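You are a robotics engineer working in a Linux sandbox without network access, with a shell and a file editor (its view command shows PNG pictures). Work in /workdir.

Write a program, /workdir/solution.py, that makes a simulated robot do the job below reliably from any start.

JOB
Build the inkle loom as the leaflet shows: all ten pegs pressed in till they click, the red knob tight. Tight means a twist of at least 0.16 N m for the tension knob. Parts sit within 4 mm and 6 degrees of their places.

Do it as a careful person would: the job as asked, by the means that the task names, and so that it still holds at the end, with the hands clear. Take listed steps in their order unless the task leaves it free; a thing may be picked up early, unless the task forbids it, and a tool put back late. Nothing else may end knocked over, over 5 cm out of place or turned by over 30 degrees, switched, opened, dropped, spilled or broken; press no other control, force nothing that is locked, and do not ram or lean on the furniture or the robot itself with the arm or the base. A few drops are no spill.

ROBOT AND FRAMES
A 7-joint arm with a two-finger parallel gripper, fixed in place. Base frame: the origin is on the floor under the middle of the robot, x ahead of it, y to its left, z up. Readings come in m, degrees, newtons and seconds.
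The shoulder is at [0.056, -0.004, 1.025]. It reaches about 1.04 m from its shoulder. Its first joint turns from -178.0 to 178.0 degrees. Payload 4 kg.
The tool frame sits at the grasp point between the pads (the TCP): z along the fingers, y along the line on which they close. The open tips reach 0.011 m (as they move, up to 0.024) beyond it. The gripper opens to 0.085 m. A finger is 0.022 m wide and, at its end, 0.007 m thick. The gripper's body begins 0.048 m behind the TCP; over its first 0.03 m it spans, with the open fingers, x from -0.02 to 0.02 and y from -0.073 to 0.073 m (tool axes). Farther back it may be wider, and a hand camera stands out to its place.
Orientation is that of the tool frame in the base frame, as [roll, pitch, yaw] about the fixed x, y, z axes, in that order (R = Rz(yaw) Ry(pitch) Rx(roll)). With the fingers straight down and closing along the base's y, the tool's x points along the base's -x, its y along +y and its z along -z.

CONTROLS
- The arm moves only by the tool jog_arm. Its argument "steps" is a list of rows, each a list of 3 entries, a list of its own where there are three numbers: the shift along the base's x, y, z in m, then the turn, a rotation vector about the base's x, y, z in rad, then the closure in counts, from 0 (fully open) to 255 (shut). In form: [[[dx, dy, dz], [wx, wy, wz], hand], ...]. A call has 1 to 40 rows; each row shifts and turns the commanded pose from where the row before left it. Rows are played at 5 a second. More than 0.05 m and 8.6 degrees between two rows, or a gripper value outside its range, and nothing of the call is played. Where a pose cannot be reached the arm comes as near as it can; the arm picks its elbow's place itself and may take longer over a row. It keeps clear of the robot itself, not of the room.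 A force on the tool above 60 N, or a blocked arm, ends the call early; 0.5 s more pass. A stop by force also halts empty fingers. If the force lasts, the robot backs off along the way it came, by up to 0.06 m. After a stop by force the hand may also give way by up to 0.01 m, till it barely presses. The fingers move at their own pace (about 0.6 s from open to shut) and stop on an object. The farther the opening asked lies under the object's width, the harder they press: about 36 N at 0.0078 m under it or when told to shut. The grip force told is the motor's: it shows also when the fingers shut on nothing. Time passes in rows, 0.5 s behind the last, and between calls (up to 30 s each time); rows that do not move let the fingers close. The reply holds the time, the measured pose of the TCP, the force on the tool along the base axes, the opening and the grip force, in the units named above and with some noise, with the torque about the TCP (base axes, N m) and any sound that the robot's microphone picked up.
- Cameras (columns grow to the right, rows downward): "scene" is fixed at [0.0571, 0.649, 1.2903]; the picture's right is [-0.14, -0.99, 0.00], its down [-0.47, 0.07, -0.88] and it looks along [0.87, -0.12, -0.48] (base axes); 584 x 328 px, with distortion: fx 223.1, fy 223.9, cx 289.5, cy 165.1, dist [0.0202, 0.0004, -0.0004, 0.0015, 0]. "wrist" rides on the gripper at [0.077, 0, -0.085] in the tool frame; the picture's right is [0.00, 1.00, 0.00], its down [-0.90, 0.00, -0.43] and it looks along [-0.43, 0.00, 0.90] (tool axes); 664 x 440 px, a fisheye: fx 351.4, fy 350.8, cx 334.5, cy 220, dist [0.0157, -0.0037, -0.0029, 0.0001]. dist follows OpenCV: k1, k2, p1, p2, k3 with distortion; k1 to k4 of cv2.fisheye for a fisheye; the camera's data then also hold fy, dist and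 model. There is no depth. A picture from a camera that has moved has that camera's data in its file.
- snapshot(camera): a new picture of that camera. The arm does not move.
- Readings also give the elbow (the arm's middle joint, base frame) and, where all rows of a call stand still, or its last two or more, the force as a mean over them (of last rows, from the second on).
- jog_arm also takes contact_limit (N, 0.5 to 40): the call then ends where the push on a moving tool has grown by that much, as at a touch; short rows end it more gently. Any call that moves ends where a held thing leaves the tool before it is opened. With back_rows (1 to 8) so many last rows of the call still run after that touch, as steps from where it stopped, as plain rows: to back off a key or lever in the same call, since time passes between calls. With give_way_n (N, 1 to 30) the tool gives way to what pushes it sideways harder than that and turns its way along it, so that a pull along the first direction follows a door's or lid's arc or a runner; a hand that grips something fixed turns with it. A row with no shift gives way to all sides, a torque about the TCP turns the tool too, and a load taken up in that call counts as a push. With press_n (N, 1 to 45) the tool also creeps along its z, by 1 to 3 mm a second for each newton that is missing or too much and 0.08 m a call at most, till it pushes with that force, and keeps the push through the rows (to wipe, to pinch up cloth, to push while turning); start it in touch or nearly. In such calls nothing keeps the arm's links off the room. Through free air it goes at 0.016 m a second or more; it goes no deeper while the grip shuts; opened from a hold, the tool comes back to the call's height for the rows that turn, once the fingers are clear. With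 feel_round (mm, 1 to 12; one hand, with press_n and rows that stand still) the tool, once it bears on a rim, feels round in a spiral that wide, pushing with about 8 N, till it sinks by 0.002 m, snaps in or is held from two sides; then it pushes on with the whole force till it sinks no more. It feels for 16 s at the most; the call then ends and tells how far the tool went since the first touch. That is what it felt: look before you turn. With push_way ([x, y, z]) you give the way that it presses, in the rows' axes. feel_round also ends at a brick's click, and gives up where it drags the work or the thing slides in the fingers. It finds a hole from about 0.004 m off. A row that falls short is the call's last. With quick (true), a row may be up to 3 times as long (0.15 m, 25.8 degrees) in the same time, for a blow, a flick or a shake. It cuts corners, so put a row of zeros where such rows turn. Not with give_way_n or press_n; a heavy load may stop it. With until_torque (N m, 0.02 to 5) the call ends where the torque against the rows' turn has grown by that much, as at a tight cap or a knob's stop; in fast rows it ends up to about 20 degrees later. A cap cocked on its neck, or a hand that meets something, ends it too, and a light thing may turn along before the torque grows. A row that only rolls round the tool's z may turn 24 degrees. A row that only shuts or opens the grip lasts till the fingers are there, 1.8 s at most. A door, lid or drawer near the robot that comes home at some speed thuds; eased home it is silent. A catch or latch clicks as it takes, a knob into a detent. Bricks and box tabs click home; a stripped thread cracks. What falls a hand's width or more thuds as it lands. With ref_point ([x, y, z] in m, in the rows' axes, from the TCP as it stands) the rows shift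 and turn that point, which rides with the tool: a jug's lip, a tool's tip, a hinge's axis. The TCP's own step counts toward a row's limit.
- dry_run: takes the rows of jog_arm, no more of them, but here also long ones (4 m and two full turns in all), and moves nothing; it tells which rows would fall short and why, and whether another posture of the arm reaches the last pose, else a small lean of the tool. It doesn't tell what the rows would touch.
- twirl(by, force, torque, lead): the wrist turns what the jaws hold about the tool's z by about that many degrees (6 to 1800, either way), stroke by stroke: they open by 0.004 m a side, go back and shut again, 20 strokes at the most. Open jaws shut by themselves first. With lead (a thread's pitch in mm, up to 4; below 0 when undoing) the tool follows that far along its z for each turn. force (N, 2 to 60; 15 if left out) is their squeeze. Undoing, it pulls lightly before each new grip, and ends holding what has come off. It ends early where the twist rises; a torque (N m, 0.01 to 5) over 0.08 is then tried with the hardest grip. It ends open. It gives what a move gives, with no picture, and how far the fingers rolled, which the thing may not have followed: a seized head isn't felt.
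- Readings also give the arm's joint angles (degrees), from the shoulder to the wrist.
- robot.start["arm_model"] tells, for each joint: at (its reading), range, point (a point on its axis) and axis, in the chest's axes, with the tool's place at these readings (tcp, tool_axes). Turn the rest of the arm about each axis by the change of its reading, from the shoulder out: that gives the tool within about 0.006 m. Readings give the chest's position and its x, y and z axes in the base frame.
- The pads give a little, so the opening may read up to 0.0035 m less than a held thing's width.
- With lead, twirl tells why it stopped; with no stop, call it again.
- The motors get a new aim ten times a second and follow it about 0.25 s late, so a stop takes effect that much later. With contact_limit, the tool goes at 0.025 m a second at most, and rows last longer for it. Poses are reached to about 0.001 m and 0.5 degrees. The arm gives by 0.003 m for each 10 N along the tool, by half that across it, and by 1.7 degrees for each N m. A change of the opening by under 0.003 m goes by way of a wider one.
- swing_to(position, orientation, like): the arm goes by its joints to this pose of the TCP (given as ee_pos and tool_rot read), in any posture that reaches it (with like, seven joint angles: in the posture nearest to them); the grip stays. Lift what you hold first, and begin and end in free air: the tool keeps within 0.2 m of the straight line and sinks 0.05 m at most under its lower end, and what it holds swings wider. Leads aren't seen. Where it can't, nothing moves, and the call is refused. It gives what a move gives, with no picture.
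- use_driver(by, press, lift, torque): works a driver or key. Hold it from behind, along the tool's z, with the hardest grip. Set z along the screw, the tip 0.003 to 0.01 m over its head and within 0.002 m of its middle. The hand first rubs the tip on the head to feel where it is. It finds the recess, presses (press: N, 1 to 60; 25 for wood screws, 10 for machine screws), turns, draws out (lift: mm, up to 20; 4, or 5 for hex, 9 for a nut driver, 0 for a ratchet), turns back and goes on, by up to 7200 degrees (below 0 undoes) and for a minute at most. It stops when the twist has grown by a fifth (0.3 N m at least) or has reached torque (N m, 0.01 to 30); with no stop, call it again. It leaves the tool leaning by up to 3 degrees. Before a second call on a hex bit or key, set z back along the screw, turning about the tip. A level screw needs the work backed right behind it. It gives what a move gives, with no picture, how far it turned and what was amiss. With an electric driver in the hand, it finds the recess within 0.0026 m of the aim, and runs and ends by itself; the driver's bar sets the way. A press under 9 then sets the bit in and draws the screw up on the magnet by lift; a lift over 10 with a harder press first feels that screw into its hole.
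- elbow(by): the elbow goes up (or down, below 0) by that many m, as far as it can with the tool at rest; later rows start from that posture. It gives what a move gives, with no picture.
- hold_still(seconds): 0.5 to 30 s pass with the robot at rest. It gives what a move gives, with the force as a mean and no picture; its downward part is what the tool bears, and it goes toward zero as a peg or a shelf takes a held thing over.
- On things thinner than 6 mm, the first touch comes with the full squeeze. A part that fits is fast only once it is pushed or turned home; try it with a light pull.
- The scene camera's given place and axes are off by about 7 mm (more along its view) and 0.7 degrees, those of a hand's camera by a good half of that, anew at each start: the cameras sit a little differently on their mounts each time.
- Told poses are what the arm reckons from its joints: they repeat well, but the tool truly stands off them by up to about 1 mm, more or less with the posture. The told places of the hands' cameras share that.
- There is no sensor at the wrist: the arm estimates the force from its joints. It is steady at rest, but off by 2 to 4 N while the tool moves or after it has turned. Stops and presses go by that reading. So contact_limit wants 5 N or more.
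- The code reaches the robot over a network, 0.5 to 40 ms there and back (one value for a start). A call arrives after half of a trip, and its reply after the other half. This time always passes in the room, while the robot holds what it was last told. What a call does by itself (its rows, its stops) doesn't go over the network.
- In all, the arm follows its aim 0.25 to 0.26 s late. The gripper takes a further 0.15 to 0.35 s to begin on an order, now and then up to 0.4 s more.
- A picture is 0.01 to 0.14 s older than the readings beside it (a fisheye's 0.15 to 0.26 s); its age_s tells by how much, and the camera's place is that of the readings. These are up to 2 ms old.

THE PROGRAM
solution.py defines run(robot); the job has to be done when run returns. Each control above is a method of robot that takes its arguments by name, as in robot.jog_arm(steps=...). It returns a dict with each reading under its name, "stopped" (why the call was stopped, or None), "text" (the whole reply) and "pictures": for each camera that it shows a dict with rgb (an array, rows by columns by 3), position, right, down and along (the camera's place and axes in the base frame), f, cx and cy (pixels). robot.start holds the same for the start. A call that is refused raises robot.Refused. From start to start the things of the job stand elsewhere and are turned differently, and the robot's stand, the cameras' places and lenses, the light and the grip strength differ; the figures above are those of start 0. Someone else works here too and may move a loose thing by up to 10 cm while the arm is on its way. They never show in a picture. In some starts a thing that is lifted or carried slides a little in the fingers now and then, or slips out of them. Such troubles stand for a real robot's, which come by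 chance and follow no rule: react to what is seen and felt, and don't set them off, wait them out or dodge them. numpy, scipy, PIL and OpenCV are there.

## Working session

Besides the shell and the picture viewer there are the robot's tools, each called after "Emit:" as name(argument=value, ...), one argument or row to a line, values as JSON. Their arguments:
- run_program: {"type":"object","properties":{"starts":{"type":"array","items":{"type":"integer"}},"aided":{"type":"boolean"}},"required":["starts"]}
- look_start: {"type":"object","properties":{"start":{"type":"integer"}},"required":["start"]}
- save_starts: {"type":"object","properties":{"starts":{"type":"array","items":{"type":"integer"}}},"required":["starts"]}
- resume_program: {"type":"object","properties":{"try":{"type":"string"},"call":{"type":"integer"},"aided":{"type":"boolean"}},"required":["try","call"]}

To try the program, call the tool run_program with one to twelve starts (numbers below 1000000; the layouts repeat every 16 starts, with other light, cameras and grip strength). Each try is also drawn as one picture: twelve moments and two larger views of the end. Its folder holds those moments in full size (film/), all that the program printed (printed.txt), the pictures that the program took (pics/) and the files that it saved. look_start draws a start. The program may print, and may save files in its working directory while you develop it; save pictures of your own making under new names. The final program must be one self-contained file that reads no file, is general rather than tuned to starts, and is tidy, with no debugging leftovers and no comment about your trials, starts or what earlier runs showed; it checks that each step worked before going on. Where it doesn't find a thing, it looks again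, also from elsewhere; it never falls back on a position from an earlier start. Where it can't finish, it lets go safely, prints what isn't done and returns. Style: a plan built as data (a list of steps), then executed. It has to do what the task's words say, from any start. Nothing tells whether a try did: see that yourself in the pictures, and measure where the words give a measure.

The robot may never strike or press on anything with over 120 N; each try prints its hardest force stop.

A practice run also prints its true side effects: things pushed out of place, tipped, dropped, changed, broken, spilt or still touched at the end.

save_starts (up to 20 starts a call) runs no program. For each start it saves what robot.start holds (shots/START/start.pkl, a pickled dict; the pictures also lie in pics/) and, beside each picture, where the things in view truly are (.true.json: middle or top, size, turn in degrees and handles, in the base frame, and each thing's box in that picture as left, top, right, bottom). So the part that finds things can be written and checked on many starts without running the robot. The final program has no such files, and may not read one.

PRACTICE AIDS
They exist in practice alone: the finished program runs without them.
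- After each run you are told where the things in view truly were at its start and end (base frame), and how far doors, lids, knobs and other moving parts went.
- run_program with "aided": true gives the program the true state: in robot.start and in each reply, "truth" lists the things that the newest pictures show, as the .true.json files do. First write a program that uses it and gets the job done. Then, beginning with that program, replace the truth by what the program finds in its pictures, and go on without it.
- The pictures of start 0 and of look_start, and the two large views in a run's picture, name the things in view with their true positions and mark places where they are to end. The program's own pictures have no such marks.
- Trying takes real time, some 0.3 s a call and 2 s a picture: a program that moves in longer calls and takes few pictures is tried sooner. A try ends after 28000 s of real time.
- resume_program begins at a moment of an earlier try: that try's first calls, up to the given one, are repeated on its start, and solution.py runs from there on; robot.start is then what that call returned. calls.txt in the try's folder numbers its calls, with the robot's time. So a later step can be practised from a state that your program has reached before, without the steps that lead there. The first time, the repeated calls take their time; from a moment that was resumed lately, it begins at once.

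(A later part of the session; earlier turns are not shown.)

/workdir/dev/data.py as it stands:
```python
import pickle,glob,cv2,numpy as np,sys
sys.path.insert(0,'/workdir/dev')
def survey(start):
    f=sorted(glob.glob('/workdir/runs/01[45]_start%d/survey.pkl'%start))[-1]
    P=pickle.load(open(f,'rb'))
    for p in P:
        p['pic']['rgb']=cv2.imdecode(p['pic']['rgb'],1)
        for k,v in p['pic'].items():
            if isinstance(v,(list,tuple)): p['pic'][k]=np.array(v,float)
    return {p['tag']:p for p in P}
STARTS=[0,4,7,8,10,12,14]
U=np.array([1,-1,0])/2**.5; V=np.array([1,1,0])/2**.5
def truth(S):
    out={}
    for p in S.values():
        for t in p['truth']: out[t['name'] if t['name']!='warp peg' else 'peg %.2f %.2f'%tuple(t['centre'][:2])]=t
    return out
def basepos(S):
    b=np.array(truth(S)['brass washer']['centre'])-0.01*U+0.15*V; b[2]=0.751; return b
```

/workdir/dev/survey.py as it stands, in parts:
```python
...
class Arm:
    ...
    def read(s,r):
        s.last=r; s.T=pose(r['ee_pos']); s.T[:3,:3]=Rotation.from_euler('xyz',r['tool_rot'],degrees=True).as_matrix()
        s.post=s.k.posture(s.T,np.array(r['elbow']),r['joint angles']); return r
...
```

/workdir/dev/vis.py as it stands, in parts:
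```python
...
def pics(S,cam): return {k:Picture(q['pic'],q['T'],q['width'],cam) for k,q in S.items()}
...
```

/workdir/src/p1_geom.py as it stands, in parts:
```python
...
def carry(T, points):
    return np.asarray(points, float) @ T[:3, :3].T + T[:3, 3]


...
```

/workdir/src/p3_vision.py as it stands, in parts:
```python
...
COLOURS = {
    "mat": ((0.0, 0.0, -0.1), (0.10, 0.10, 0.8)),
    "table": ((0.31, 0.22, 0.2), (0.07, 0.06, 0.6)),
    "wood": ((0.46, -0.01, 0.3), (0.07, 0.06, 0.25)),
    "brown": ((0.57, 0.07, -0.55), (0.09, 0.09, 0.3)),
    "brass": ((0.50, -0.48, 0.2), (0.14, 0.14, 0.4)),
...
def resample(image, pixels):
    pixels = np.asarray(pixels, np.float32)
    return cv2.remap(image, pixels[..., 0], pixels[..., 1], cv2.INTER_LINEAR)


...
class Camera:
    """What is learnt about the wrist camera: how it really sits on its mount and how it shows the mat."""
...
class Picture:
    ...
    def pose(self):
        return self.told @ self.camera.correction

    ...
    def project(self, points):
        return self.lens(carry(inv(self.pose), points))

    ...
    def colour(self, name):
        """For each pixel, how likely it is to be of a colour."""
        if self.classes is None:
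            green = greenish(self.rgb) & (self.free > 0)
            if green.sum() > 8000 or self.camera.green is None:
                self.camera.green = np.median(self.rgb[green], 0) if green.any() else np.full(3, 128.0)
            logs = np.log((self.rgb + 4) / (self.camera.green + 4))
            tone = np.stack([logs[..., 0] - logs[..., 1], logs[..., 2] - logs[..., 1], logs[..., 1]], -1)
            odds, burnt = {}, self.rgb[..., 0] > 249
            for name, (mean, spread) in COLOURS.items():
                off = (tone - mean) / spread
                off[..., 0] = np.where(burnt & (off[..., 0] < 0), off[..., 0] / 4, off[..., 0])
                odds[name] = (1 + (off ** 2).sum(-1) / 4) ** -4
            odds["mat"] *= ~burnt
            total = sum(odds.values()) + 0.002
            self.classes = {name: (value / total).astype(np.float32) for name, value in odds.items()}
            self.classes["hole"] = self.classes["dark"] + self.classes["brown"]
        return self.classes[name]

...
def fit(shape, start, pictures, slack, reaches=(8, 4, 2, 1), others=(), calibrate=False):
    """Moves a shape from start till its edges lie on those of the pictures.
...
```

View /workdir/tmp/m.png

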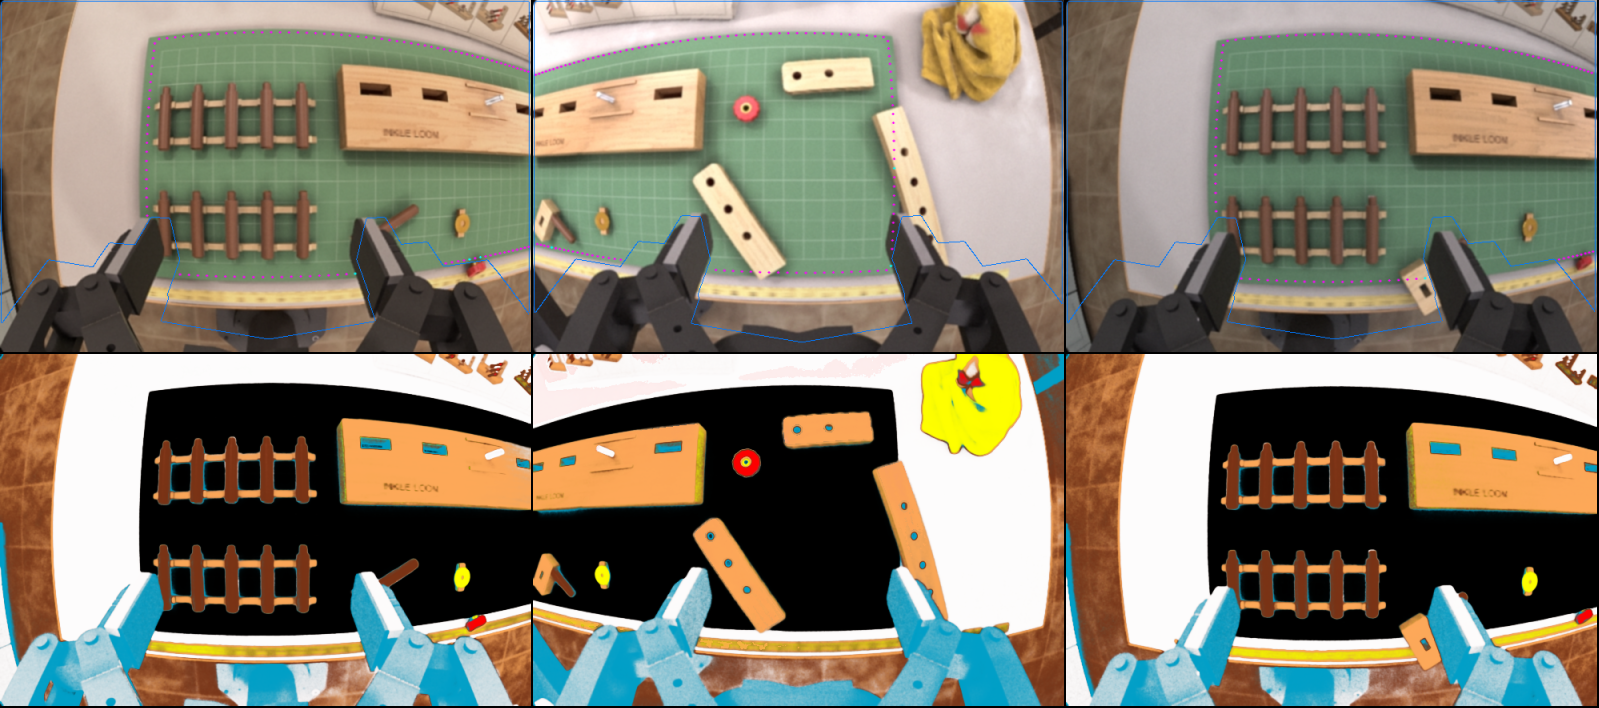

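```bash
cd /workdir; python - <<'EOF'
s=open('src/p3_vision.py').read()
s=s.replace('''            for name, (mean, spread) in COLOURS.items():
                off''','''            for kind, (mean, spread) in COLOURS.items():
                off''').replace('odds[name] = (1 + (off','odds[kind] = (1 + (off').replace('{name: (value / total).astype(np.float32) for name, value in odds.items()}','{kind: np.float32(value / total) for kind, value in odds.items()}')
open('src/p3_vision.py','w').write(s)
EOF
python tmp/a.py; cat > tmp/a.py <<'EOF'
exec(open('dev/vis.py').read())
for s in STARTS:
    S=survey(s); cam=Camera(); P=pics(S,cam); b=basepos(S)
    f=fit(SHAPES['base'],pose(b+Z*0.034,Z*-45),[P[k] for k in ('mid','cal0','cal1','cal2','cal3')],(0.02,0.02,0.02,0.01,0.01,3),(14,8,4,2,1,1),calibrate=True)
    o=[]
    for tag,a,d in (('left',(-0.47,0.05),(1,0)),('pegs',(-0.47,-0.07),(1,0)),('right',(0.47,0.08),(-1,0)),('right',(0.47,-0.15),(-1,0)),('cal3',(0.0,0.13),(0,-1)),('left',(-0.3,0.14),(0,-1)),('left',(-0.3,-0.23),(0,1)),('mid',(0.04,-0.23),(0,1))):
        t=np.arange(0,0.08,0.0005); X_=carry(f.pose,np.c_[a[0]+t*d[0],a[1]+t*d[1],t*0-0.034]); g=resample(P[tag].colour('mat'),P[tag].project(X_)[None])[0]
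        i=np.argmax(g>0.5); o.append((a[0]+t[i]*d[0] if d[0] else a[1]+t[i]*d[1])*1000)
    print(s,np.array(o))
EOF
python tmp/a.py
```

```text
0 [-431.5 -433.5  428.   428.5  114.   112.5 -216.5 -215. ]
4 [-432.  -430.5  430.   416.   114.5  117.  -213.  -215.5]
7 [-430.  -430.   429.5  470.   115.   114.5 -216.5 -216. ]
8 [-429.5 -428.   427.5  415.   114.   114.  -215.5 -215.5]
10 [-432.5 -434.5  426.5  418.5  115.   120.  -210.5 -215.5]
12 [-429.  -431.5  470.   414.5  113.   114.5 -214.  -216. ]
14 [-431.5 -432.   470.   427.5  114.5  117.5 -211.5 -215. ]
```

```bash
cd /workdir && ls -la . src dev tmp | head -120 && cat src/p0_head.py src/p1_geom.py
```

```text
.:
total 48
drwxr-xr-x  9 agent agent 4096 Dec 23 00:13 .
drwxr-xr-x 22 root  root  4096 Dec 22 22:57 ..
drwxr-xr-x  2 agent agent 4096 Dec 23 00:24 dev
drwxr-xr-x  2 agent agent 4096 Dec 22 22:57 pics
drwxr-xr-x 27 agent agent 4096 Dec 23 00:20 runs
drwxr-xr-x 18 agent agent 4096 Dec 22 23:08 shots
-rw-r--r--  1 agent agent 9019 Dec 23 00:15 solution.py
drwxr-xr-x  2 agent agent 4096 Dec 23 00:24 src
drwxr-xr-x  3 agent agent 4096 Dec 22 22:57 start0
drwxr-xr-x  2 agent agent 4096 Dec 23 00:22 tmp

dev:
total 52
drwxr-xr-x 2 agent agent 4096 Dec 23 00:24 .
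drwxr-xr-x 9 agent agent 4096 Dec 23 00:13 ..
-rw-r--r-- 1 agent agent  781 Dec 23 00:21 data.py
-rw-r--r-- 1 agent agent 1398 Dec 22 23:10 explore_head.py
-rw-r--r-- 1 agent agent 3612 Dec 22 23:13 geo.py
-rw-r--r-- 1 agent agent 2782 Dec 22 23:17 kin_test.py
-rw-r--r-- 1 agent agent 4890 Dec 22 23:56 mech_head.py
-rw-r--r-- 1 agent agent 2586 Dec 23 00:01 mech_post.py
-rw-r--r-- 1 agent agent  783 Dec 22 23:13 mont.py
-rw-r--r-- 1 agent agent 1512 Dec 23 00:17 pinv_test.py
-rw-r--r-- 1 agent agent 3666 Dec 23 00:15 survey.py
-rw-r--r-- 1 agent agent 1215 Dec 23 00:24 vis.py

src:
total 44
drwxr-xr-x 2 agent agent  4096 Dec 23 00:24 .
drwxr-xr-x 9 agent agent  4096 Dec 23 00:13 ..
-rw-r--r-- 1 agent agent   374 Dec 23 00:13 p0_head.py
-rw-r--r-- 1 agent agent  6542 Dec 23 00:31 p1_geom.py
-rw-r--r-- 1 agent agent  7975 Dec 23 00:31 p2_parts.py
-rw-r--r-- 1 agent agent 13028 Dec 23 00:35 p3_vision.py

tmp:
total 26892
drwxr-xr-x 2 agent agent    4096 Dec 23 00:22 .
drwxr-xr-x 9 agent agent    4096 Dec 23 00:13 ..
-rw-r--r-- 1 agent agent 2153831 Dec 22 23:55 a.png
-rw-r--r-- 1 agent agent     793 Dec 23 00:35 a.py
-rw-r--r-- 1 agent agent  961252 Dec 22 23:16 b.png
-rw-r--r-- 1 agent agent 1362796 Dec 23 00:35 m.png
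-rw-r--r-- 1 agent agent 1766171 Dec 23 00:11 m2.png
-rw-r--r-- 1 agent agent 2815993 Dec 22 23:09 m_scene0.png
-rw-r--r-- 1 agent agent 2745714 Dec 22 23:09 m_scene1.png
-rw-r--r-- 1 agent agent 2537183 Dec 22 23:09 m_scene2.png
-rw-r--r-- 1 agent agent 2719297 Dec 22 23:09 m_scene3.png
-rw-r--r-- 1 agent agent 2645850 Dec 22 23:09 m_wrist0.png
-rw-r--r-- 1 agent agent 2651520 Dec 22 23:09 m_wrist1.png
-rw-r--r-- 1 agent agent 2570463 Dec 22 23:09 m_wrist2.png
-rw-r--r-- 1 agent agent 2574494 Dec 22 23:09 m_wrist3.png
"""Builds the inkle loom: finds the parts with the wrist camera and fits them in the leaflet's order.

Lengths are in metres and angles in degrees; a pose is a 4 x 4 matrix in the robot's base frame.
"""
import itertools
from dataclasses import dataclass, field

import cv2
import numpy as np
from numpy.linalg import inv, norm
from scipy.spatial.transform import Rotation


# ---------------------------------------------------------------- geometry

X, Y, Z = np.eye(3)


def unit(a):
    a = np.asarray(a, float)
    return a / (norm(a, axis=-1, keepdims=True) + 1e-12)


def sin(angle):
    return np.sin(np.radians(angle))


def cos(angle):
    return np.cos(np.radians(angle))


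def pose(place=(0, 0, 0), turn=(0, 0, 0)):
    """The pose at a place, turned by a rotation vector."""
    T = np.eye(4)
    T[:3, :3] = Rotation.from_rotvec(np.array(turn, float), degrees=True).as_matrix()
    T[:3, 3] = place
    return T


def frame(place, z, x):
    """The pose at a place with the given z axis and its x axis as near to x as it can be."""
    z = unit(z)
    x = unit(x - z * (x @ z))
    T = pose(place)
    T[:3, :3] = np.array([x, np.cross(z, x), z]).T
    return T


def shifted(T, by):
    return pose(by) @ T


def backed(T, distance):
    """The pose drawn back along its own z."""
    return T @ pose(-Z * distance)


def turned(T, point, turn):
    return pose(point, turn) @ pose(-np.asarray(point)) @ T


def carry(T, points):
    return np.asarray(points, float) @ T[:3, :3].T + T[:3, 3]


def turn_between(A, B):
    return Rotation.from_matrix(B[:3, :3] @ A[:3, :3].T).as_rotvec(degrees=True)


def angle_between(a, b):
    return np.degrees(np.arccos(np.clip(unit(a) @ unit(b), -1, 1)))


def tilt_of(T):
    return angle_between(T[:3, 2], Z)


def between(A, B, step=0.04, laps=0):
    """Poses from A to B: z swings the short way while the pose rolls about it, with laps whole turns added."""
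    swing = unit(np.cross(A[:3, 2], B[:3, 2])) * angle_between(A[:3, 2], B[:3, 2])
    x = pose(turn=swing)[:3, :3] @ A[:3, 0]
    roll = np.degrees(np.arctan2(-x @ B[:3, 1], x @ B[:3, 0])) + 360 * laps
    way = B[:3, 3] - A[:3, 3]
    n = int(np.ceil(max(norm(way) / step, np.hypot(norm(swing), roll) / 8, 1)))
    t = np.arange(1, n + 1)[:, None] / n
    poses = np.tile(np.eye(4), (n, 1, 1))
    poses[:, :3, :3] = (Rotation.from_rotvec(swing * t, degrees=True).as_matrix() @ A[:3, :3]
                        @ Rotation.from_rotvec(Z * roll * t, degrees=True).as_matrix())
    poses[:, :3, 3] = A[:3, 3] + way * t
    return list(poses)


def through(*poses, step=0.04):
    return [T for A, B in zip(poses, poses[1:]) for T in between(A, B, step)]


class Kinematics:
    """Tells where the joints go, so that moves can be chosen that keep off their limits."""

    SWIVELS = np.array([0, 20, -20, 40, -40, 60, -60])

    def __init__(self, start):
        model = start["arm_model"]
        self.points = np.array(model["point"]) + start["chest position"]
        self.axes, self.at, self.limits = unit(model["axis"]), np.array(model["at"]), np.array(model["range"])
        self.tool = pose(np.add(model["tcp"], start["chest position"]))
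        self.tool[:3, :3] = np.transpose(model["tool_axes"])
        self.shoulder = np.r_[self.points[0, :2], self.points[1, 2]]
        self.upper, self.fore, self.hand = norm(
            np.diff([self.shoulder, self.points[3], self.points[5], self.tool[:3, 3]], axis=0), axis=-1)

    def forward(self, joints):
        """The tool's poses and Jacobians for rows of joint angles."""
        chain, points, axes = np.tile(np.eye(4), (len(joints), 1, 1)), [], []
        turns = Rotation.from_rotvec(((joints - self.at)[..., None] * self.axes).reshape(-1, 3), degrees=True)
        links = np.tile(np.eye(4), (len(joints), 7, 1, 1))
        links[..., :3, :3] = turns.as_matrix().reshape(-1, 7, 3, 3)
        links[..., :3, 3] = self.points - (links[..., :3, :3] @ self.points[..., None])[..., 0]
        for i in range(7):
            points.append(chain[:, :3, :3] @ self.points[i] + chain[:, :3, 3])
            axes.append(chain[:, :3, :3] @ self.axes[i])
            chain = chain @ links[:, i]
        tools, points, axes = chain @ self.tool, np.stack(points, 1), np.stack(axes, 1)
        return tools, np.concatenate([np.cross(axes, tools[:, None, :3, 3] - points), axes], -1).transpose(0, 2, 1)

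    def postures(self, T):
        """Joint angles that give a pose, for several swivels of the elbow and both flips of the wrist."""
        swivel = self.SWIVELS[:, None]
        wrist = T[:3, 3] - self.hand * T[:3, 2] - self.shoulder
        line, span = unit(wrist), np.clip(norm(wrist), 0.15, self.upper + self.fore - 1e-5)
        foot = (self.upper ** 2 - self.fore ** 2 + span ** 2) / (2 * span)
        side = unit(np.cross(Z, line))
        out = cos(swivel) * np.cross(line, side) + sin(swivel) * side
        elbow = foot * line + np.sqrt(self.upper ** 2 - foot ** 2) * out
        upper, fore = unit(elbow), unit(span * line - elbow)
        hinge, level = unit(np.cross(upper, fore)), unit(np.cross(Z, upper))
        M = np.stack([np.cross(hinge, fore), hinge, fore], -2) @ (T[:3, :3] * [-1, -1, 1])
        joints = np.degrees(np.stack([
            np.arctan2(upper[:, 1], upper[:, 0]), np.arccos(upper[:, 2]),
            np.arctan2((hinge * np.cross(level, upper)).sum(-1), (hinge * level).sum(-1)),
            np.arccos((upper * fore).sum(-1)), -np.arctan2(M[:, 1, 2], M[:, 0, 2]),
            np.arccos(np.clip(M[:, 2, 2], -1, 1)), -np.arctan2(M[:, 2, 1], -M[:, 2, 0])], -1))
        flipped = joints * [1, 1, 1, 1, 1, -1, 1] + [0, 0, 0, 0, 180, 0, 180]
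        return (np.vstack([joints, flipped]) + 180) % 360 - 180

    def margin(self, joints):
        """The degrees that joint angles keep from their limits, from a stretched arm and from a low elbow."""
        room = np.minimum(joints - self.limits[:, 0], self.limits[:, 1] - joints).min(-1)
        return np.minimum(room, np.minimum(joints[..., 3] - 14, 105 - np.abs(joints[..., 1])))

    def ease(self, T):
        return self.margin(self.postures(T)).max()

    def follow(self, joints, path):
        """The margins along a path, as pose by posture, when the joints move as little as they can."""
        joints, margins = np.array(joints, float, ndmin=2), []
        for T in path:
            before = joints.copy()
            for share in (0.5, 1):
                tools, J = self.forward(joints)
                turn = np.cross(tools[:, :3, :3], T[:3, :3], axis=-2).sum(-1) / 2
                error = np.c_[T[:3, 3] - tools[:, :3, 3], turn][..., None] * share
                Jt = J.transpose(0, 2, 1)
                joints += np.degrees(Jt @ np.linalg.solve(J @ Jt + 1e-5 * np.eye(6), error))[..., 0]
            margins.append(np.minimum(self.margin(joints), 2 * (32 - np.abs(joints - before).max(-1))))
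        return np.minimum.accumulate(margins)
```

```bash
cd /workdir && cat src/p2_parts.py src/p3_vision.py
```

```text
# ---------------------------------------------------------------- the kit, as drawn in the leaflet

MAT_SIZE = (0.840, 0.320, 0.011)
BASE_HEIGHT = 0.034
STUD = np.array([0.046, 0.020, 0.032])
MORTISE_X = {"short post": -0.135, "tall post": -0.050, "medium post": 0.135}
MORTISE_Y = 0.020
MORTISE_DEPTH = 0.026
POST_LENGTH = {"short post": 0.114, "medium post": 0.154, "tall post": 0.234}
POST_FACE = 0.0075
TENON = 0.011


def peg_holes(name):
    """How far each hole of a post is from its foot."""
    return np.arange(0.056, POST_LENGTH[name], 0.040)


def rectangle(x0, x1, y0, y1):
    return np.array([(x0, y0), (x1, y0), (x1, y1), (x0, y1)])


def arc(x, y, radius, start=0, end=360, pieces=24):
    angles = np.linspace(start, end, pieces + 1)[:pieces + (end - start < 360)]
    return np.stack([x + radius * cos(angles), y + radius * sin(angles)], -1)


def box_points(low, high, pitch):
    """Points spread over the faces of a box."""
    axes = [np.linspace(a, b, int(np.ceil((b - a) / pitch)) + 1) for a, b in zip(low, high)]
    points = np.stack(np.meshgrid(*axes), -1).reshape(-1, 3)
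    return points[(np.isclose(points, low) | np.isclose(points, high)).any(-1)]


class Shape:
    """A part in its own frame: edges for the camera to match and boxes that hide things and take up room.

    An edge point is a row of place, direction, the two face normals beside it and whether a dark hole lies beyond.
    """

    def __init__(self, pitch, round_about=None):
        self.pitch, self.round_about = pitch, round_about
        self.edges = np.zeros((0, 13))
        self.rods, self.boxes = [], []

    def line(self, a, b, face, side, dark=0):
        n = max(1, round(norm(b - a) / self.pitch))
        rows = [np.r_[a + (b - a) * (i + 0.5) / n, unit(b - a), face, side, dark] for i in range(n)]
        self.edges = np.vstack([self.edges, rows])

    def ring(self, outline, z, face=Z, walled=True, dark=0, place=np.eye(4)):
        """A flat outline, given anticlockwise. Where it is walled, it also shows when only its wall is in view."""
        corners = carry(place, np.c_[outline, np.full(len(outline), z)])
        up, face = place[:3, 2], place[:3, :3] @ face
        for a, b in zip(corners, np.roll(corners, -1, 0)):
            wall = unit(np.cross(b - a, up))
            self.line(*((b, a) if dark else (a, b)), face, wall if walled else face, dark)
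        return self

    def hole(self, outline, z, face=Z, dark=1):
        return self.ring(outline, z, face, walled=False, dark=dark)

    def prism(self, outline, low, high):
        return self.ring(outline, high).ring(outline, low, -Z).box((*outline.min(0), low), (*outline.max(0), high))

    def rod(self, a, b, radius, ends=(-1, 1), solid=True):
        a, b = np.array(a, float), np.array(b, float)
        self.rods.append((a, b, radius))
        for end in ends:
            place = frame(b if end > 0 else a, b - a, X)
            self.ring(arc(0, 0, radius, pieces=16), 0, Z * end, place=place)
        girth = radius * (1 - np.abs(unit(b - a)))
        return self.box(np.minimum(a, b) - girth, np.maximum(a, b) + girth) if solid else self

    def box(self, low, high):
        self.boxes.append((np.array(low, float), np.array(high, float)))
        return self

    def points(self):
        return np.vstack([box_points(low, high, 0.008) for low, high in self.boxes])

    def seen_from(self, eye):
        """The edge points that face an eye, given in the part's frame, with the outlines of the rods."""
        sight = unit(eye - self.edges[:, :3])
        facing = np.maximum((sight * self.edges[:, 6:9]).sum(-1), (sight * self.edges[:, 9:12]).sum(-1))
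        rows = [self.edges[facing > 0.08]]
        for a, b, radius in self.rods:
            along = unit(b - a)
            to_eye = eye - a - along * ((eye - a) @ along)
            lean = radius / norm(to_eye)
            for hand in (-1, 1):
                out = unit(to_eye) * lean + hand * np.cross(along, unit(to_eye)) * np.sqrt(1 - lean ** 2)
                spots = np.linspace(a, b, round(norm(b - a) / self.pitch) + 2)[1:-1] + out * radius
                rows.append(np.c_[spots, np.tile(np.r_[along, out, out, 0], (len(spots), 1))])
        rows = np.vstack(rows)
        return rows[~self.hides(eye, rows[:, :3], 0.0025)]

    def hides(self, eye, points, inset):
        """Which points lie behind the part, its boxes made smaller by inset."""
        hidden = np.zeros(len(points), bool)
        way = points - eye + 1e-9
        for low, high in self.boxes:
            cut = np.minimum(inset, (high - low) / 2.2)
            a, b = (low + cut - eye) / way, (high - cut - eye) / way
            enter, leave = np.minimum(a, b).max(-1), np.maximum(a, b).min(-1)
            hidden |= (enter < leave) & (enter < 1) & (leave > 0)
        return hidden


def make_shapes():
    """The mat and the base have their origin on top, a post at its foot and a peg at its shoulder."""
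    shapes = {"mat": Shape(0.012).ring(rectangle(*np.outer(MAT_SIZE[:2], (-0.5, 0.5)).ravel()), 0, walled=False)}
    base = shapes["base"] = Shape(0.003).prism(rectangle(-0.175, 0.175, -0.05, 0.05), -BASE_HEIGHT, 0)
    base.pitch = 0.0012
    for x in MORTISE_X.values():
        base.hole(rectangle(x - 0.0204, x + 0.0204, MORTISE_Y - 0.0079, MORTISE_Y + 0.0079), 0)
    base.box(STUD * (1, 1, 0) - (0.004, 0.004, 0), STUD + (0.004, 0.004, 0))
    block = shapes["block"] = Shape(0.002).prism(rectangle(-0.033, 0.033, -0.017, 0.017), -0.011, 0.011)
    block.rod((0.022, -0.017, 0), (0.022, -0.077, 0), 0.007, ends=(1,))
    block.pitch = 0.001
    for way in (1, -1):
        block.hole(rectangle(-0.0095, 0.0095, -0.0045, 0.0045), 0.011 * way, Z * way)
    shapes["washer"] = Shape(0.002, round_about=2).prism(arc(0, 0, 0.014, pieces=40), -0.001, 0.001)
    shapes["knob"] = Shape(0.002, round_about=2).prism(arc(0, 0, 0.0155, pieces=40), -0.008, 0.008)
    shapes["knob"].rod(-0.008 * Z, 0.008 * Z, 0.0157, ends=(), solid=False)
    for way in (1, -1):
        shapes["washer"].ring(arc(0, 0, 0.0045), 0.001 * way, Z * way, walled=False)
        shapes["knob"].hole(arc(0, 0, 0.004), 0.008 * way, Z * way)
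        shapes["knob"].ring(arc(0, 0, 0.0065), 0.008 * way, Z * way, walled=False)
    for name, length in POST_LENGTH.items():
        outline = np.vstack([[(-0.02, 0), (0.02, 0)], arc(0.01, length - 0.01, 0.01, 0, 90, 4),
                             arc(-0.01, length - 0.01, 0.01, 90, 180, 4)])
        shapes[name] = Shape(0.002).prism(outline, -POST_FACE, POST_FACE)
        for y in peg_holes(name):
            shapes[name].hole(arc(0, y, 0.0055), POST_FACE)
    shapes["peg"] = Shape(0.0015, round_about=1).rod(-0.070 * Y, 0 * Y, 0.007).rod(0 * Y, TENON * Y, 0.005, ends=(1,))
    return shapes


SHAPES = make_shapes()


def fingertip(width):
    """How far the fingertips reach beyond the tool's origin at an opening."""
    return np.sqrt(0.0575 ** 2 - (width / 2 - 0.0055) ** 2) - 0.033


def finger_boxes(width):
    """The gripper at an opening, as boxes in the tool's frame."""
    pad, tip = width / 2, fingertip(width)
    one_side = [((-0.011, pad, tip - 0.0375), (0.011, pad + 0.0075, tip)),
                ((-0.0135, pad, tip - 0.045), (0.0135, pad + 0.017, tip - 0.022)),
                ((-0.0195, pad, tip - 0.062), (0.0195, pad + 0.031, tip - 0.042)),
                ((-0.0195, 0, -0.095), (0.0195, max(0.064, pad + 0.031), -0.050))]
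    mirrored = [((x0, -y1, z0), (x1, -y0, z1)) for (x0, y0, z0), (x1, y1, z1) in one_side]
    return [(np.array(low), np.array(high)) for low, high in one_side + mirrored]


WRIST_POINTS = np.vstack([box_points(low, high, 0.013) for low, high in [
    ((-0.053, -0.040, -0.140), (0.040, 0.040, -0.070)),
    ((0.040, -0.025, -0.150), (0.097, 0.025, -0.073)),
    ((-0.046, -0.046, -0.350), (0.046, 0.046, -0.140))]])


def hand_points(width):
    return np.vstack([WRIST_POINTS] + [box_points(low, high, 0.008) for low, high in finger_boxes(width)])


# ---------------------------------------------------------------- seeing

# Logarithms of red over green, blue over green and green, all against the mat's colour; then their spreads.
COLOURS = {
    "mat": ((0.0, 0.0, -0.1), (0.10, 0.10, 0.8)),
    "table": ((0.31, 0.22, 0.2), (0.07, 0.06, 0.6)),
    "wood": ((0.46, -0.01, 0.3), (0.07, 0.06, 0.25)),
    "brown": ((0.57, 0.07, -0.55), (0.09, 0.09, 0.3)),
    "brass": ((0.50, -0.48, 0.2), (0.14, 0.14, 0.4)),
    "red": ((1.20, 0.28, -0.5), (0.28, 0.12, 0.5)),
    "dark": ((0.35, 0.10, -1.7), (0.40, 0.40, 0.4)),
}


def resample(image, pixels):
    pixels = np.asarray(pixels, np.float32)
    return cv2.remap(image, pixels[..., 0], pixels[..., 1], cv2.INTER_LINEAR)


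def greenish(rgb):
    return (rgb[..., 1] > 1.08 * rgb[..., 0] + 2) & (rgb[..., 1] > 1.08 * rgb[..., 2] + 2) & (rgb[..., 1] > 40)


class Camera:
    """What is learnt about the wrist camera: how it really sits on its mount and how it shows the mat."""

    def __init__(self):
        self.correction = np.eye(4)
        self.green = None


class Picture:
    def __init__(self, data, tool, width, camera):
        self.rgb = cv2.GaussianBlur(np.asarray(data["rgb"], np.float32), (0, 0), 0.6)
        self.told = frame(data["position"], np.array(data["along"]), np.array(data["right"]))
        self.focus, self.centre = np.array([data["f"], data["fy"]]), np.array([data["cx"], data["cy"]])
        self.bend = np.r_[data["dist"][::-1], 1]
        self.tool, self.width, self.camera = tool, width, camera
        self.classes = None
        self.mask_fingers()

    @property
    def pose(self):
        return self.told @ self.camera.correction

    def lens(self, points):
        """The pixels of points given in the camera's frame."""
        off = norm(points[..., :2], axis=-1, keepdims=True) + 1e-12
        angle = np.arctan2(off, points[..., 2:])
        return points[..., :2] / off * angle * np.polyval(self.bend, angle ** 2) * self.focus + self.centre

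    def project(self, points):
        return self.lens(carry(inv(self.pose), points))

    def mask_fingers(self):
        self.free = np.zeros(self.rgb.shape[:2], np.float32)
        self.free[2:-2, 2:-2] = 1
        for low, high in finger_boxes(self.width):
            pixels = self.project(carry(self.tool, box_points(low - 0.0007, high + 0.0007, 0.01)))
            cv2.fillConvexPoly(self.free, cv2.convexHull(pixels.round().astype(np.int32)), 0)

    def colour(self, name):
        """For each pixel, how likely it is to be of a colour."""
        if self.classes is None:
            green = greenish(self.rgb) & (self.free > 0)
            if green.sum() > 8000 or self.camera.green is None:
                self.camera.green = np.median(self.rgb[green], 0) if green.any() else np.full(3, 128.0)
            logs = np.log((self.rgb + 4) / (self.camera.green + 4))
            tone = np.stack([logs[..., 0] - logs[..., 1], logs[..., 2] - logs[..., 1], logs[..., 1]], -1)
            odds, burnt = {}, self.rgb[..., 0] > 249
            for kind, (mean, spread) in COLOURS.items():
                off = (tone - mean) / spread
                off[..., 0] = np.where(burnt & (off[..., 0] < 0), off[..., 0] / 4, off[..., 0])
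                odds[kind] = (1 + (off ** 2).sum(-1) / 4) ** -4
            odds["mat"] *= ~burnt
            total = sum(odds.values()) + 0.002
            self.classes = {kind: np.float32(value / total) for kind, value in odds.items()}
            self.classes["hole"] = self.classes["dark"] + self.classes["brown"]
        return self.classes[name]

    def match(self, shape, T, reach, others=()):
        """Finds the picture's edges near those of a shape at T.

        Gives the edge points in the shape's frame, their image normals, the pixels found and their weights.
        """
        eye = self.pose[:3, 3]
        rows = shape.seen_from(carry(inv(T), eye))
        points = carry(T, rows[:, :3])
        pixels = self.project(points)
        along = self.project(points + rows[:, 3:6] @ T[:3, :3].T * 1e-4) - pixels
        normals = unit(along) @ [[0, 1], [-1, 0]] * np.where(rows[:, 8:9] < 0, -1, 1)
        shown = np.ones(len(rows), bool)
        for other, place in others:
            shown &= ~other.hides(carry(inv(place), eye), carry(inv(place), points), -0.001)
        if len(rows):
            shown &= resample(self.free, pixels[:, None] + normals[:, None] * [[-1.5], [0], [1.5]]).min(-1) > 0.99
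        rows, pixels, normals = rows[shown], pixels[shown], normals[shown]
        if len(rows) < 6:
            return np.zeros((0, 3)), np.zeros((0, 2)), np.zeros((0, 2)), np.zeros(0)
        steps = np.arange(-reach - 4, reach + 4.1, 0.5)
        lines = pixels[:, None] + normals[:, None] * steps[:, None]
        aside = normals[:, None, ::-1] * (0.8, -0.8)
        profile = (resample(self.rgb, lines + aside) + resample(self.rgb, lines - aside)) / 2
        change, steps = profile[:, 2:] - profile[:, :-2], steps[1:-1]
        strength = norm(change, axis=-1)
        strength[(rows[:, 12:] > 0) & (change.sum(-1) > 0)] = 0
        index = np.arange(len(rows))
        grid = np.stack(np.meshgrid(*[np.arange(-reach, reach + 0.1, 1)] * 2), -1).reshape(-1, 2)
        grid = grid[norm(grid, axis=-1) <= reach]
        slots = np.round((grid @ normals.T - steps[0]) * 2).astype(int)
        support = (strength / (strength + 25))[index, slots].mean(-1) - 0.02 * (norm(grid, axis=-1) / (reach + 1)) ** 2
        expected = normals @ grid[support.argmax()]
        peaks = np.zeros_like(strength)
        middle = strength[:, 1:-1]
        peaks[:, 1:-1] = middle * (middle >= strength[:, :-2]) * (middle > strength[:, 2:])
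        best = (peaks * np.exp(-0.5 * ((steps - expected[:, None]) / min(2.5, 1.2 + reach / 4)) ** 2)).argmax(-1)
        best = best.clip(1, len(steps) - 2)
        before, top, after = (strength[index, best + k] for k in (-1, 0, 1))
        found = steps[best] + 0.25 * (after - before) / np.maximum(2 * top - before - after, 1e-3)
        weights = np.clip((peaks[index, best] - 4) / 20, 0, 1) * (np.abs(found - expected) < 4)
        return rows[:, :3], normals, pixels + normals * found[:, None], weights

    def misfit(self, T, points, normals, pixels):
        """Pixel distances of matched points, with their slopes by the shape's pose and by the camera's."""
        relative = inv(self.pose) @ T
        seen = carry(relative, points)
        here = self.lens(seen)
        slope = np.stack([((self.lens(seen + 1e-5 * axis) - here) * normals).sum(-1) / 1e-5 for axis in np.eye(3)], -1)
        own = slope @ relative[:3, :3]
        return (((here - pixels) * normals).sum(-1), np.c_[own, np.radians(np.cross(points, own))],
                -np.c_[slope, np.radians(np.cross(seen, slope))])


@dataclass
class Fit:
    pose: np.ndarray
    support: float
    count: int


def fit(shape, start, pictures, slack, reaches=(8, 4, 2, 1), others=(), calibrate=False):
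    """Moves a shape from start till its edges lie on those of the pictures.

    slack is how far it is expected to move along and about its own axes. With calibrate, the camera's place on
    its mount is found along with it.
    """
    T, camera = start.copy(), pictures[0].camera
    stiffness = 1 / np.r_[slack, np.multiply((0.004,) * 3 + (0.5,) * 3, 1 if calibrate else 1e-6)] ** 2
    if shape.round_about is not None:
        stiffness[3 + shape.round_about] = 1e6
    errors = weights = np.zeros(0)
    for reach in reaches:
        matches = [picture.match(shape, T, reach, others) for picture in pictures]
        weights = np.concatenate([match[3] for match in matches])
        for width in (reach + 2, reach / 2 + 1, reach / 4 + 0.5, reach / 8 + 0.4):
            parts = [picture.misfit(T, *match[:3]) for picture, match in zip(pictures, matches)]
            errors = np.concatenate([part[0] for part in parts])
            slopes = np.vstack([np.c_[part[1], part[2]] for part in parts])
            trust = weights / (1 + (errors / width) ** 2) ** 2 * 0.3
            moved = inv(start) @ T
            drift = np.r_[moved[:3, 3], turn_between(np.eye(4), moved), np.zeros(6)]
            step = -np.linalg.solve(slopes.T * trust @ slopes + np.diag(stiffness),
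                                    slopes.T * trust @ errors + stiffness * drift)
            T = T @ pose(step[:3], step[3:6])
            if calibrate:
                camera.correction = camera.correction @ pose(step[6:9], step[9:])
    on_edge = np.minimum(1, 3 * weights) * (np.abs(errors) < 1.2)
    return Fit(T, on_edge.sum() / max(len(on_edge), 1), len(on_edge))


def best_fit(shape, starts, pictures, slack, reaches=(14, 8, 4, 2, 1), others=()):
    return max((fit(shape, start, pictures, slack, reaches, others) for start in starts), key=lambda f: f.support)


def make_patterns():
    """How each part looks from above: the height of its top over its origin, and patches of colour with weights."""
    patterns = {
        "base": (0, [(rectangle(-0.175, 0.175, -0.05, 0.05), "wood", 0.8)]
                 + [(rectangle(x - 0.018, x + 0.018, 0.014, 0.026), "hole", 0.1) for x in MORTISE_X.values()]),
        "block": (0.011, [(rectangle(-0.033, 0.033, -0.017, 0.017), "wood", 0.6),
                          (rectangle(0.017, 0.027, -0.075, -0.022), "brown", 0.4),
                          (rectangle(-0.007, 0.007, -0.003, 0.003), "hole", 0.1)]),
        "washer": (0.001, [(arc(0, 0, 0.013), "brass", 1.1)]),
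        "knob": (0.004, [(arc(0, 0, 0.015), "red", 1.2)]),
        "peg": (0.002, [(rectangle(-0.006, 0.006, -0.069, 0.009), "brown", 1.1)])}
    for name, length in POST_LENGTH.items():
        holes = [(arc(0, y, 0.004), "hole", 0.1) for y in peg_holes(name)[-2:]]
        holes += [(arc(0, 0.056, 0.004), "hole", 0.1), (arc(0, 0.017, 0.005), "hole", -0.2)]
        patterns[name] = (POST_FACE, [(rectangle(-0.02, 0.02, 0, length), "wood", 0.8)] + holes)
    return patterns


PATTERNS = make_patterns()


def kernels(patches, middle, yaw, cell):
    """Filters, one for each colour, that answer to the patches and not to the same colour round about them."""
    half = int(max(norm(outline - middle, axis=-1).max() for outline, _, _ in patches) / cell) + 6
    filters = {}
    for outline, colour, weight in patches:
        corners = (outline - middle) @ [[cos(yaw), sin(yaw)], [-sin(yaw), cos(yaw)]] / cell + half
        patch = cv2.fillConvexPoly(np.zeros((2 * half + 1,) * 2, np.float32), (corners * 16).astype(np.int32), 1, 8, 4)
        answer = patch / patch.sum()
        if colour != "hole":
            rim = cv2.dilate(patch, np.ones((7, 7))) - cv2.dilate(patch, np.ones((3, 3)))
            answer -= rim / rim.sum()
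        filters[colour] = filters.get(colour, 0) + answer * weight
    return filters


def plan_view(pictures, ground, colours, others):
    """Maps of colours over points on a level, merged from the pictures that show them best, without known things."""
    maps, total = dict.fromkeys(colours, 0), 1e-3
    for picture in pictures:
        free = picture.free.copy()
        for other, place in others:
            for low, high in other.boxes:
                outline = picture.project(carry(place, box_points(low, high, 0.02)))
                cv2.fillConvexPoly(free, cv2.convexHull(outline.round().astype(np.int32)), 0)
        pixels, sight = picture.project(ground), picture.pose[:3, 3] - ground
        weight = resample(free, pixels) * np.maximum(unit(sight)[..., 2] - 0.4, 0) ** 4 / (sight ** 2).sum(-1)
        for colour in colours:
            maps[colour] += weight * resample(picture.colour(colour), pixels)
        total += weight
    return {colour: np.float32(maps[colour] / total) for colour in colours}


def spot(name, pictures, around, span, others=(), count=3):
    """Likely poses of a part that lies flat round about a point and at its height, as (score, pose), best first."""
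    top, patches = PATTERNS[name]
    cell = 0.004 if name == "base" else 0.0025
    xs, ys = (np.arange(-span, span, cell) + at for at in around[:2])
    ground = np.stack(np.broadcast_arrays(xs[None], ys[:, None], around[2] + top), -1)
    maps = plan_view(pictures, ground, {colour for _, colour, _ in patches}, others)
    outline = patches[0][0]
    middle, length = outline.mean(0), np.ptp(outline, axis=0).max()
    yaws = [0] if name in ("washer", "knob") else np.arange(0, 180 if name == "peg" else 360, min(8, 1.2 / length))
    scores = np.array([sum(cv2.filter2D(maps[colour], -1, kernel, borderType=cv2.BORDER_CONSTANT)
                           for colour, kernel in kernels(patches, middle, yaw, cell).items()) for yaw in yaws])
    best, found = scores.max(0), []
    for _ in range(count):
        row, column = np.unravel_index(best.argmax(), best.shape)
        T = pose((xs[column], ys[row], around[2]), Z * yaws[scores[:, row, column].argmax()])
        found.append((best[row, column], T @ pose(np.r_[-middle, 0])))
        cv2.circle(best, (int(column), int(row)), int(0.025 / cell), -1, -1)
    return found
```

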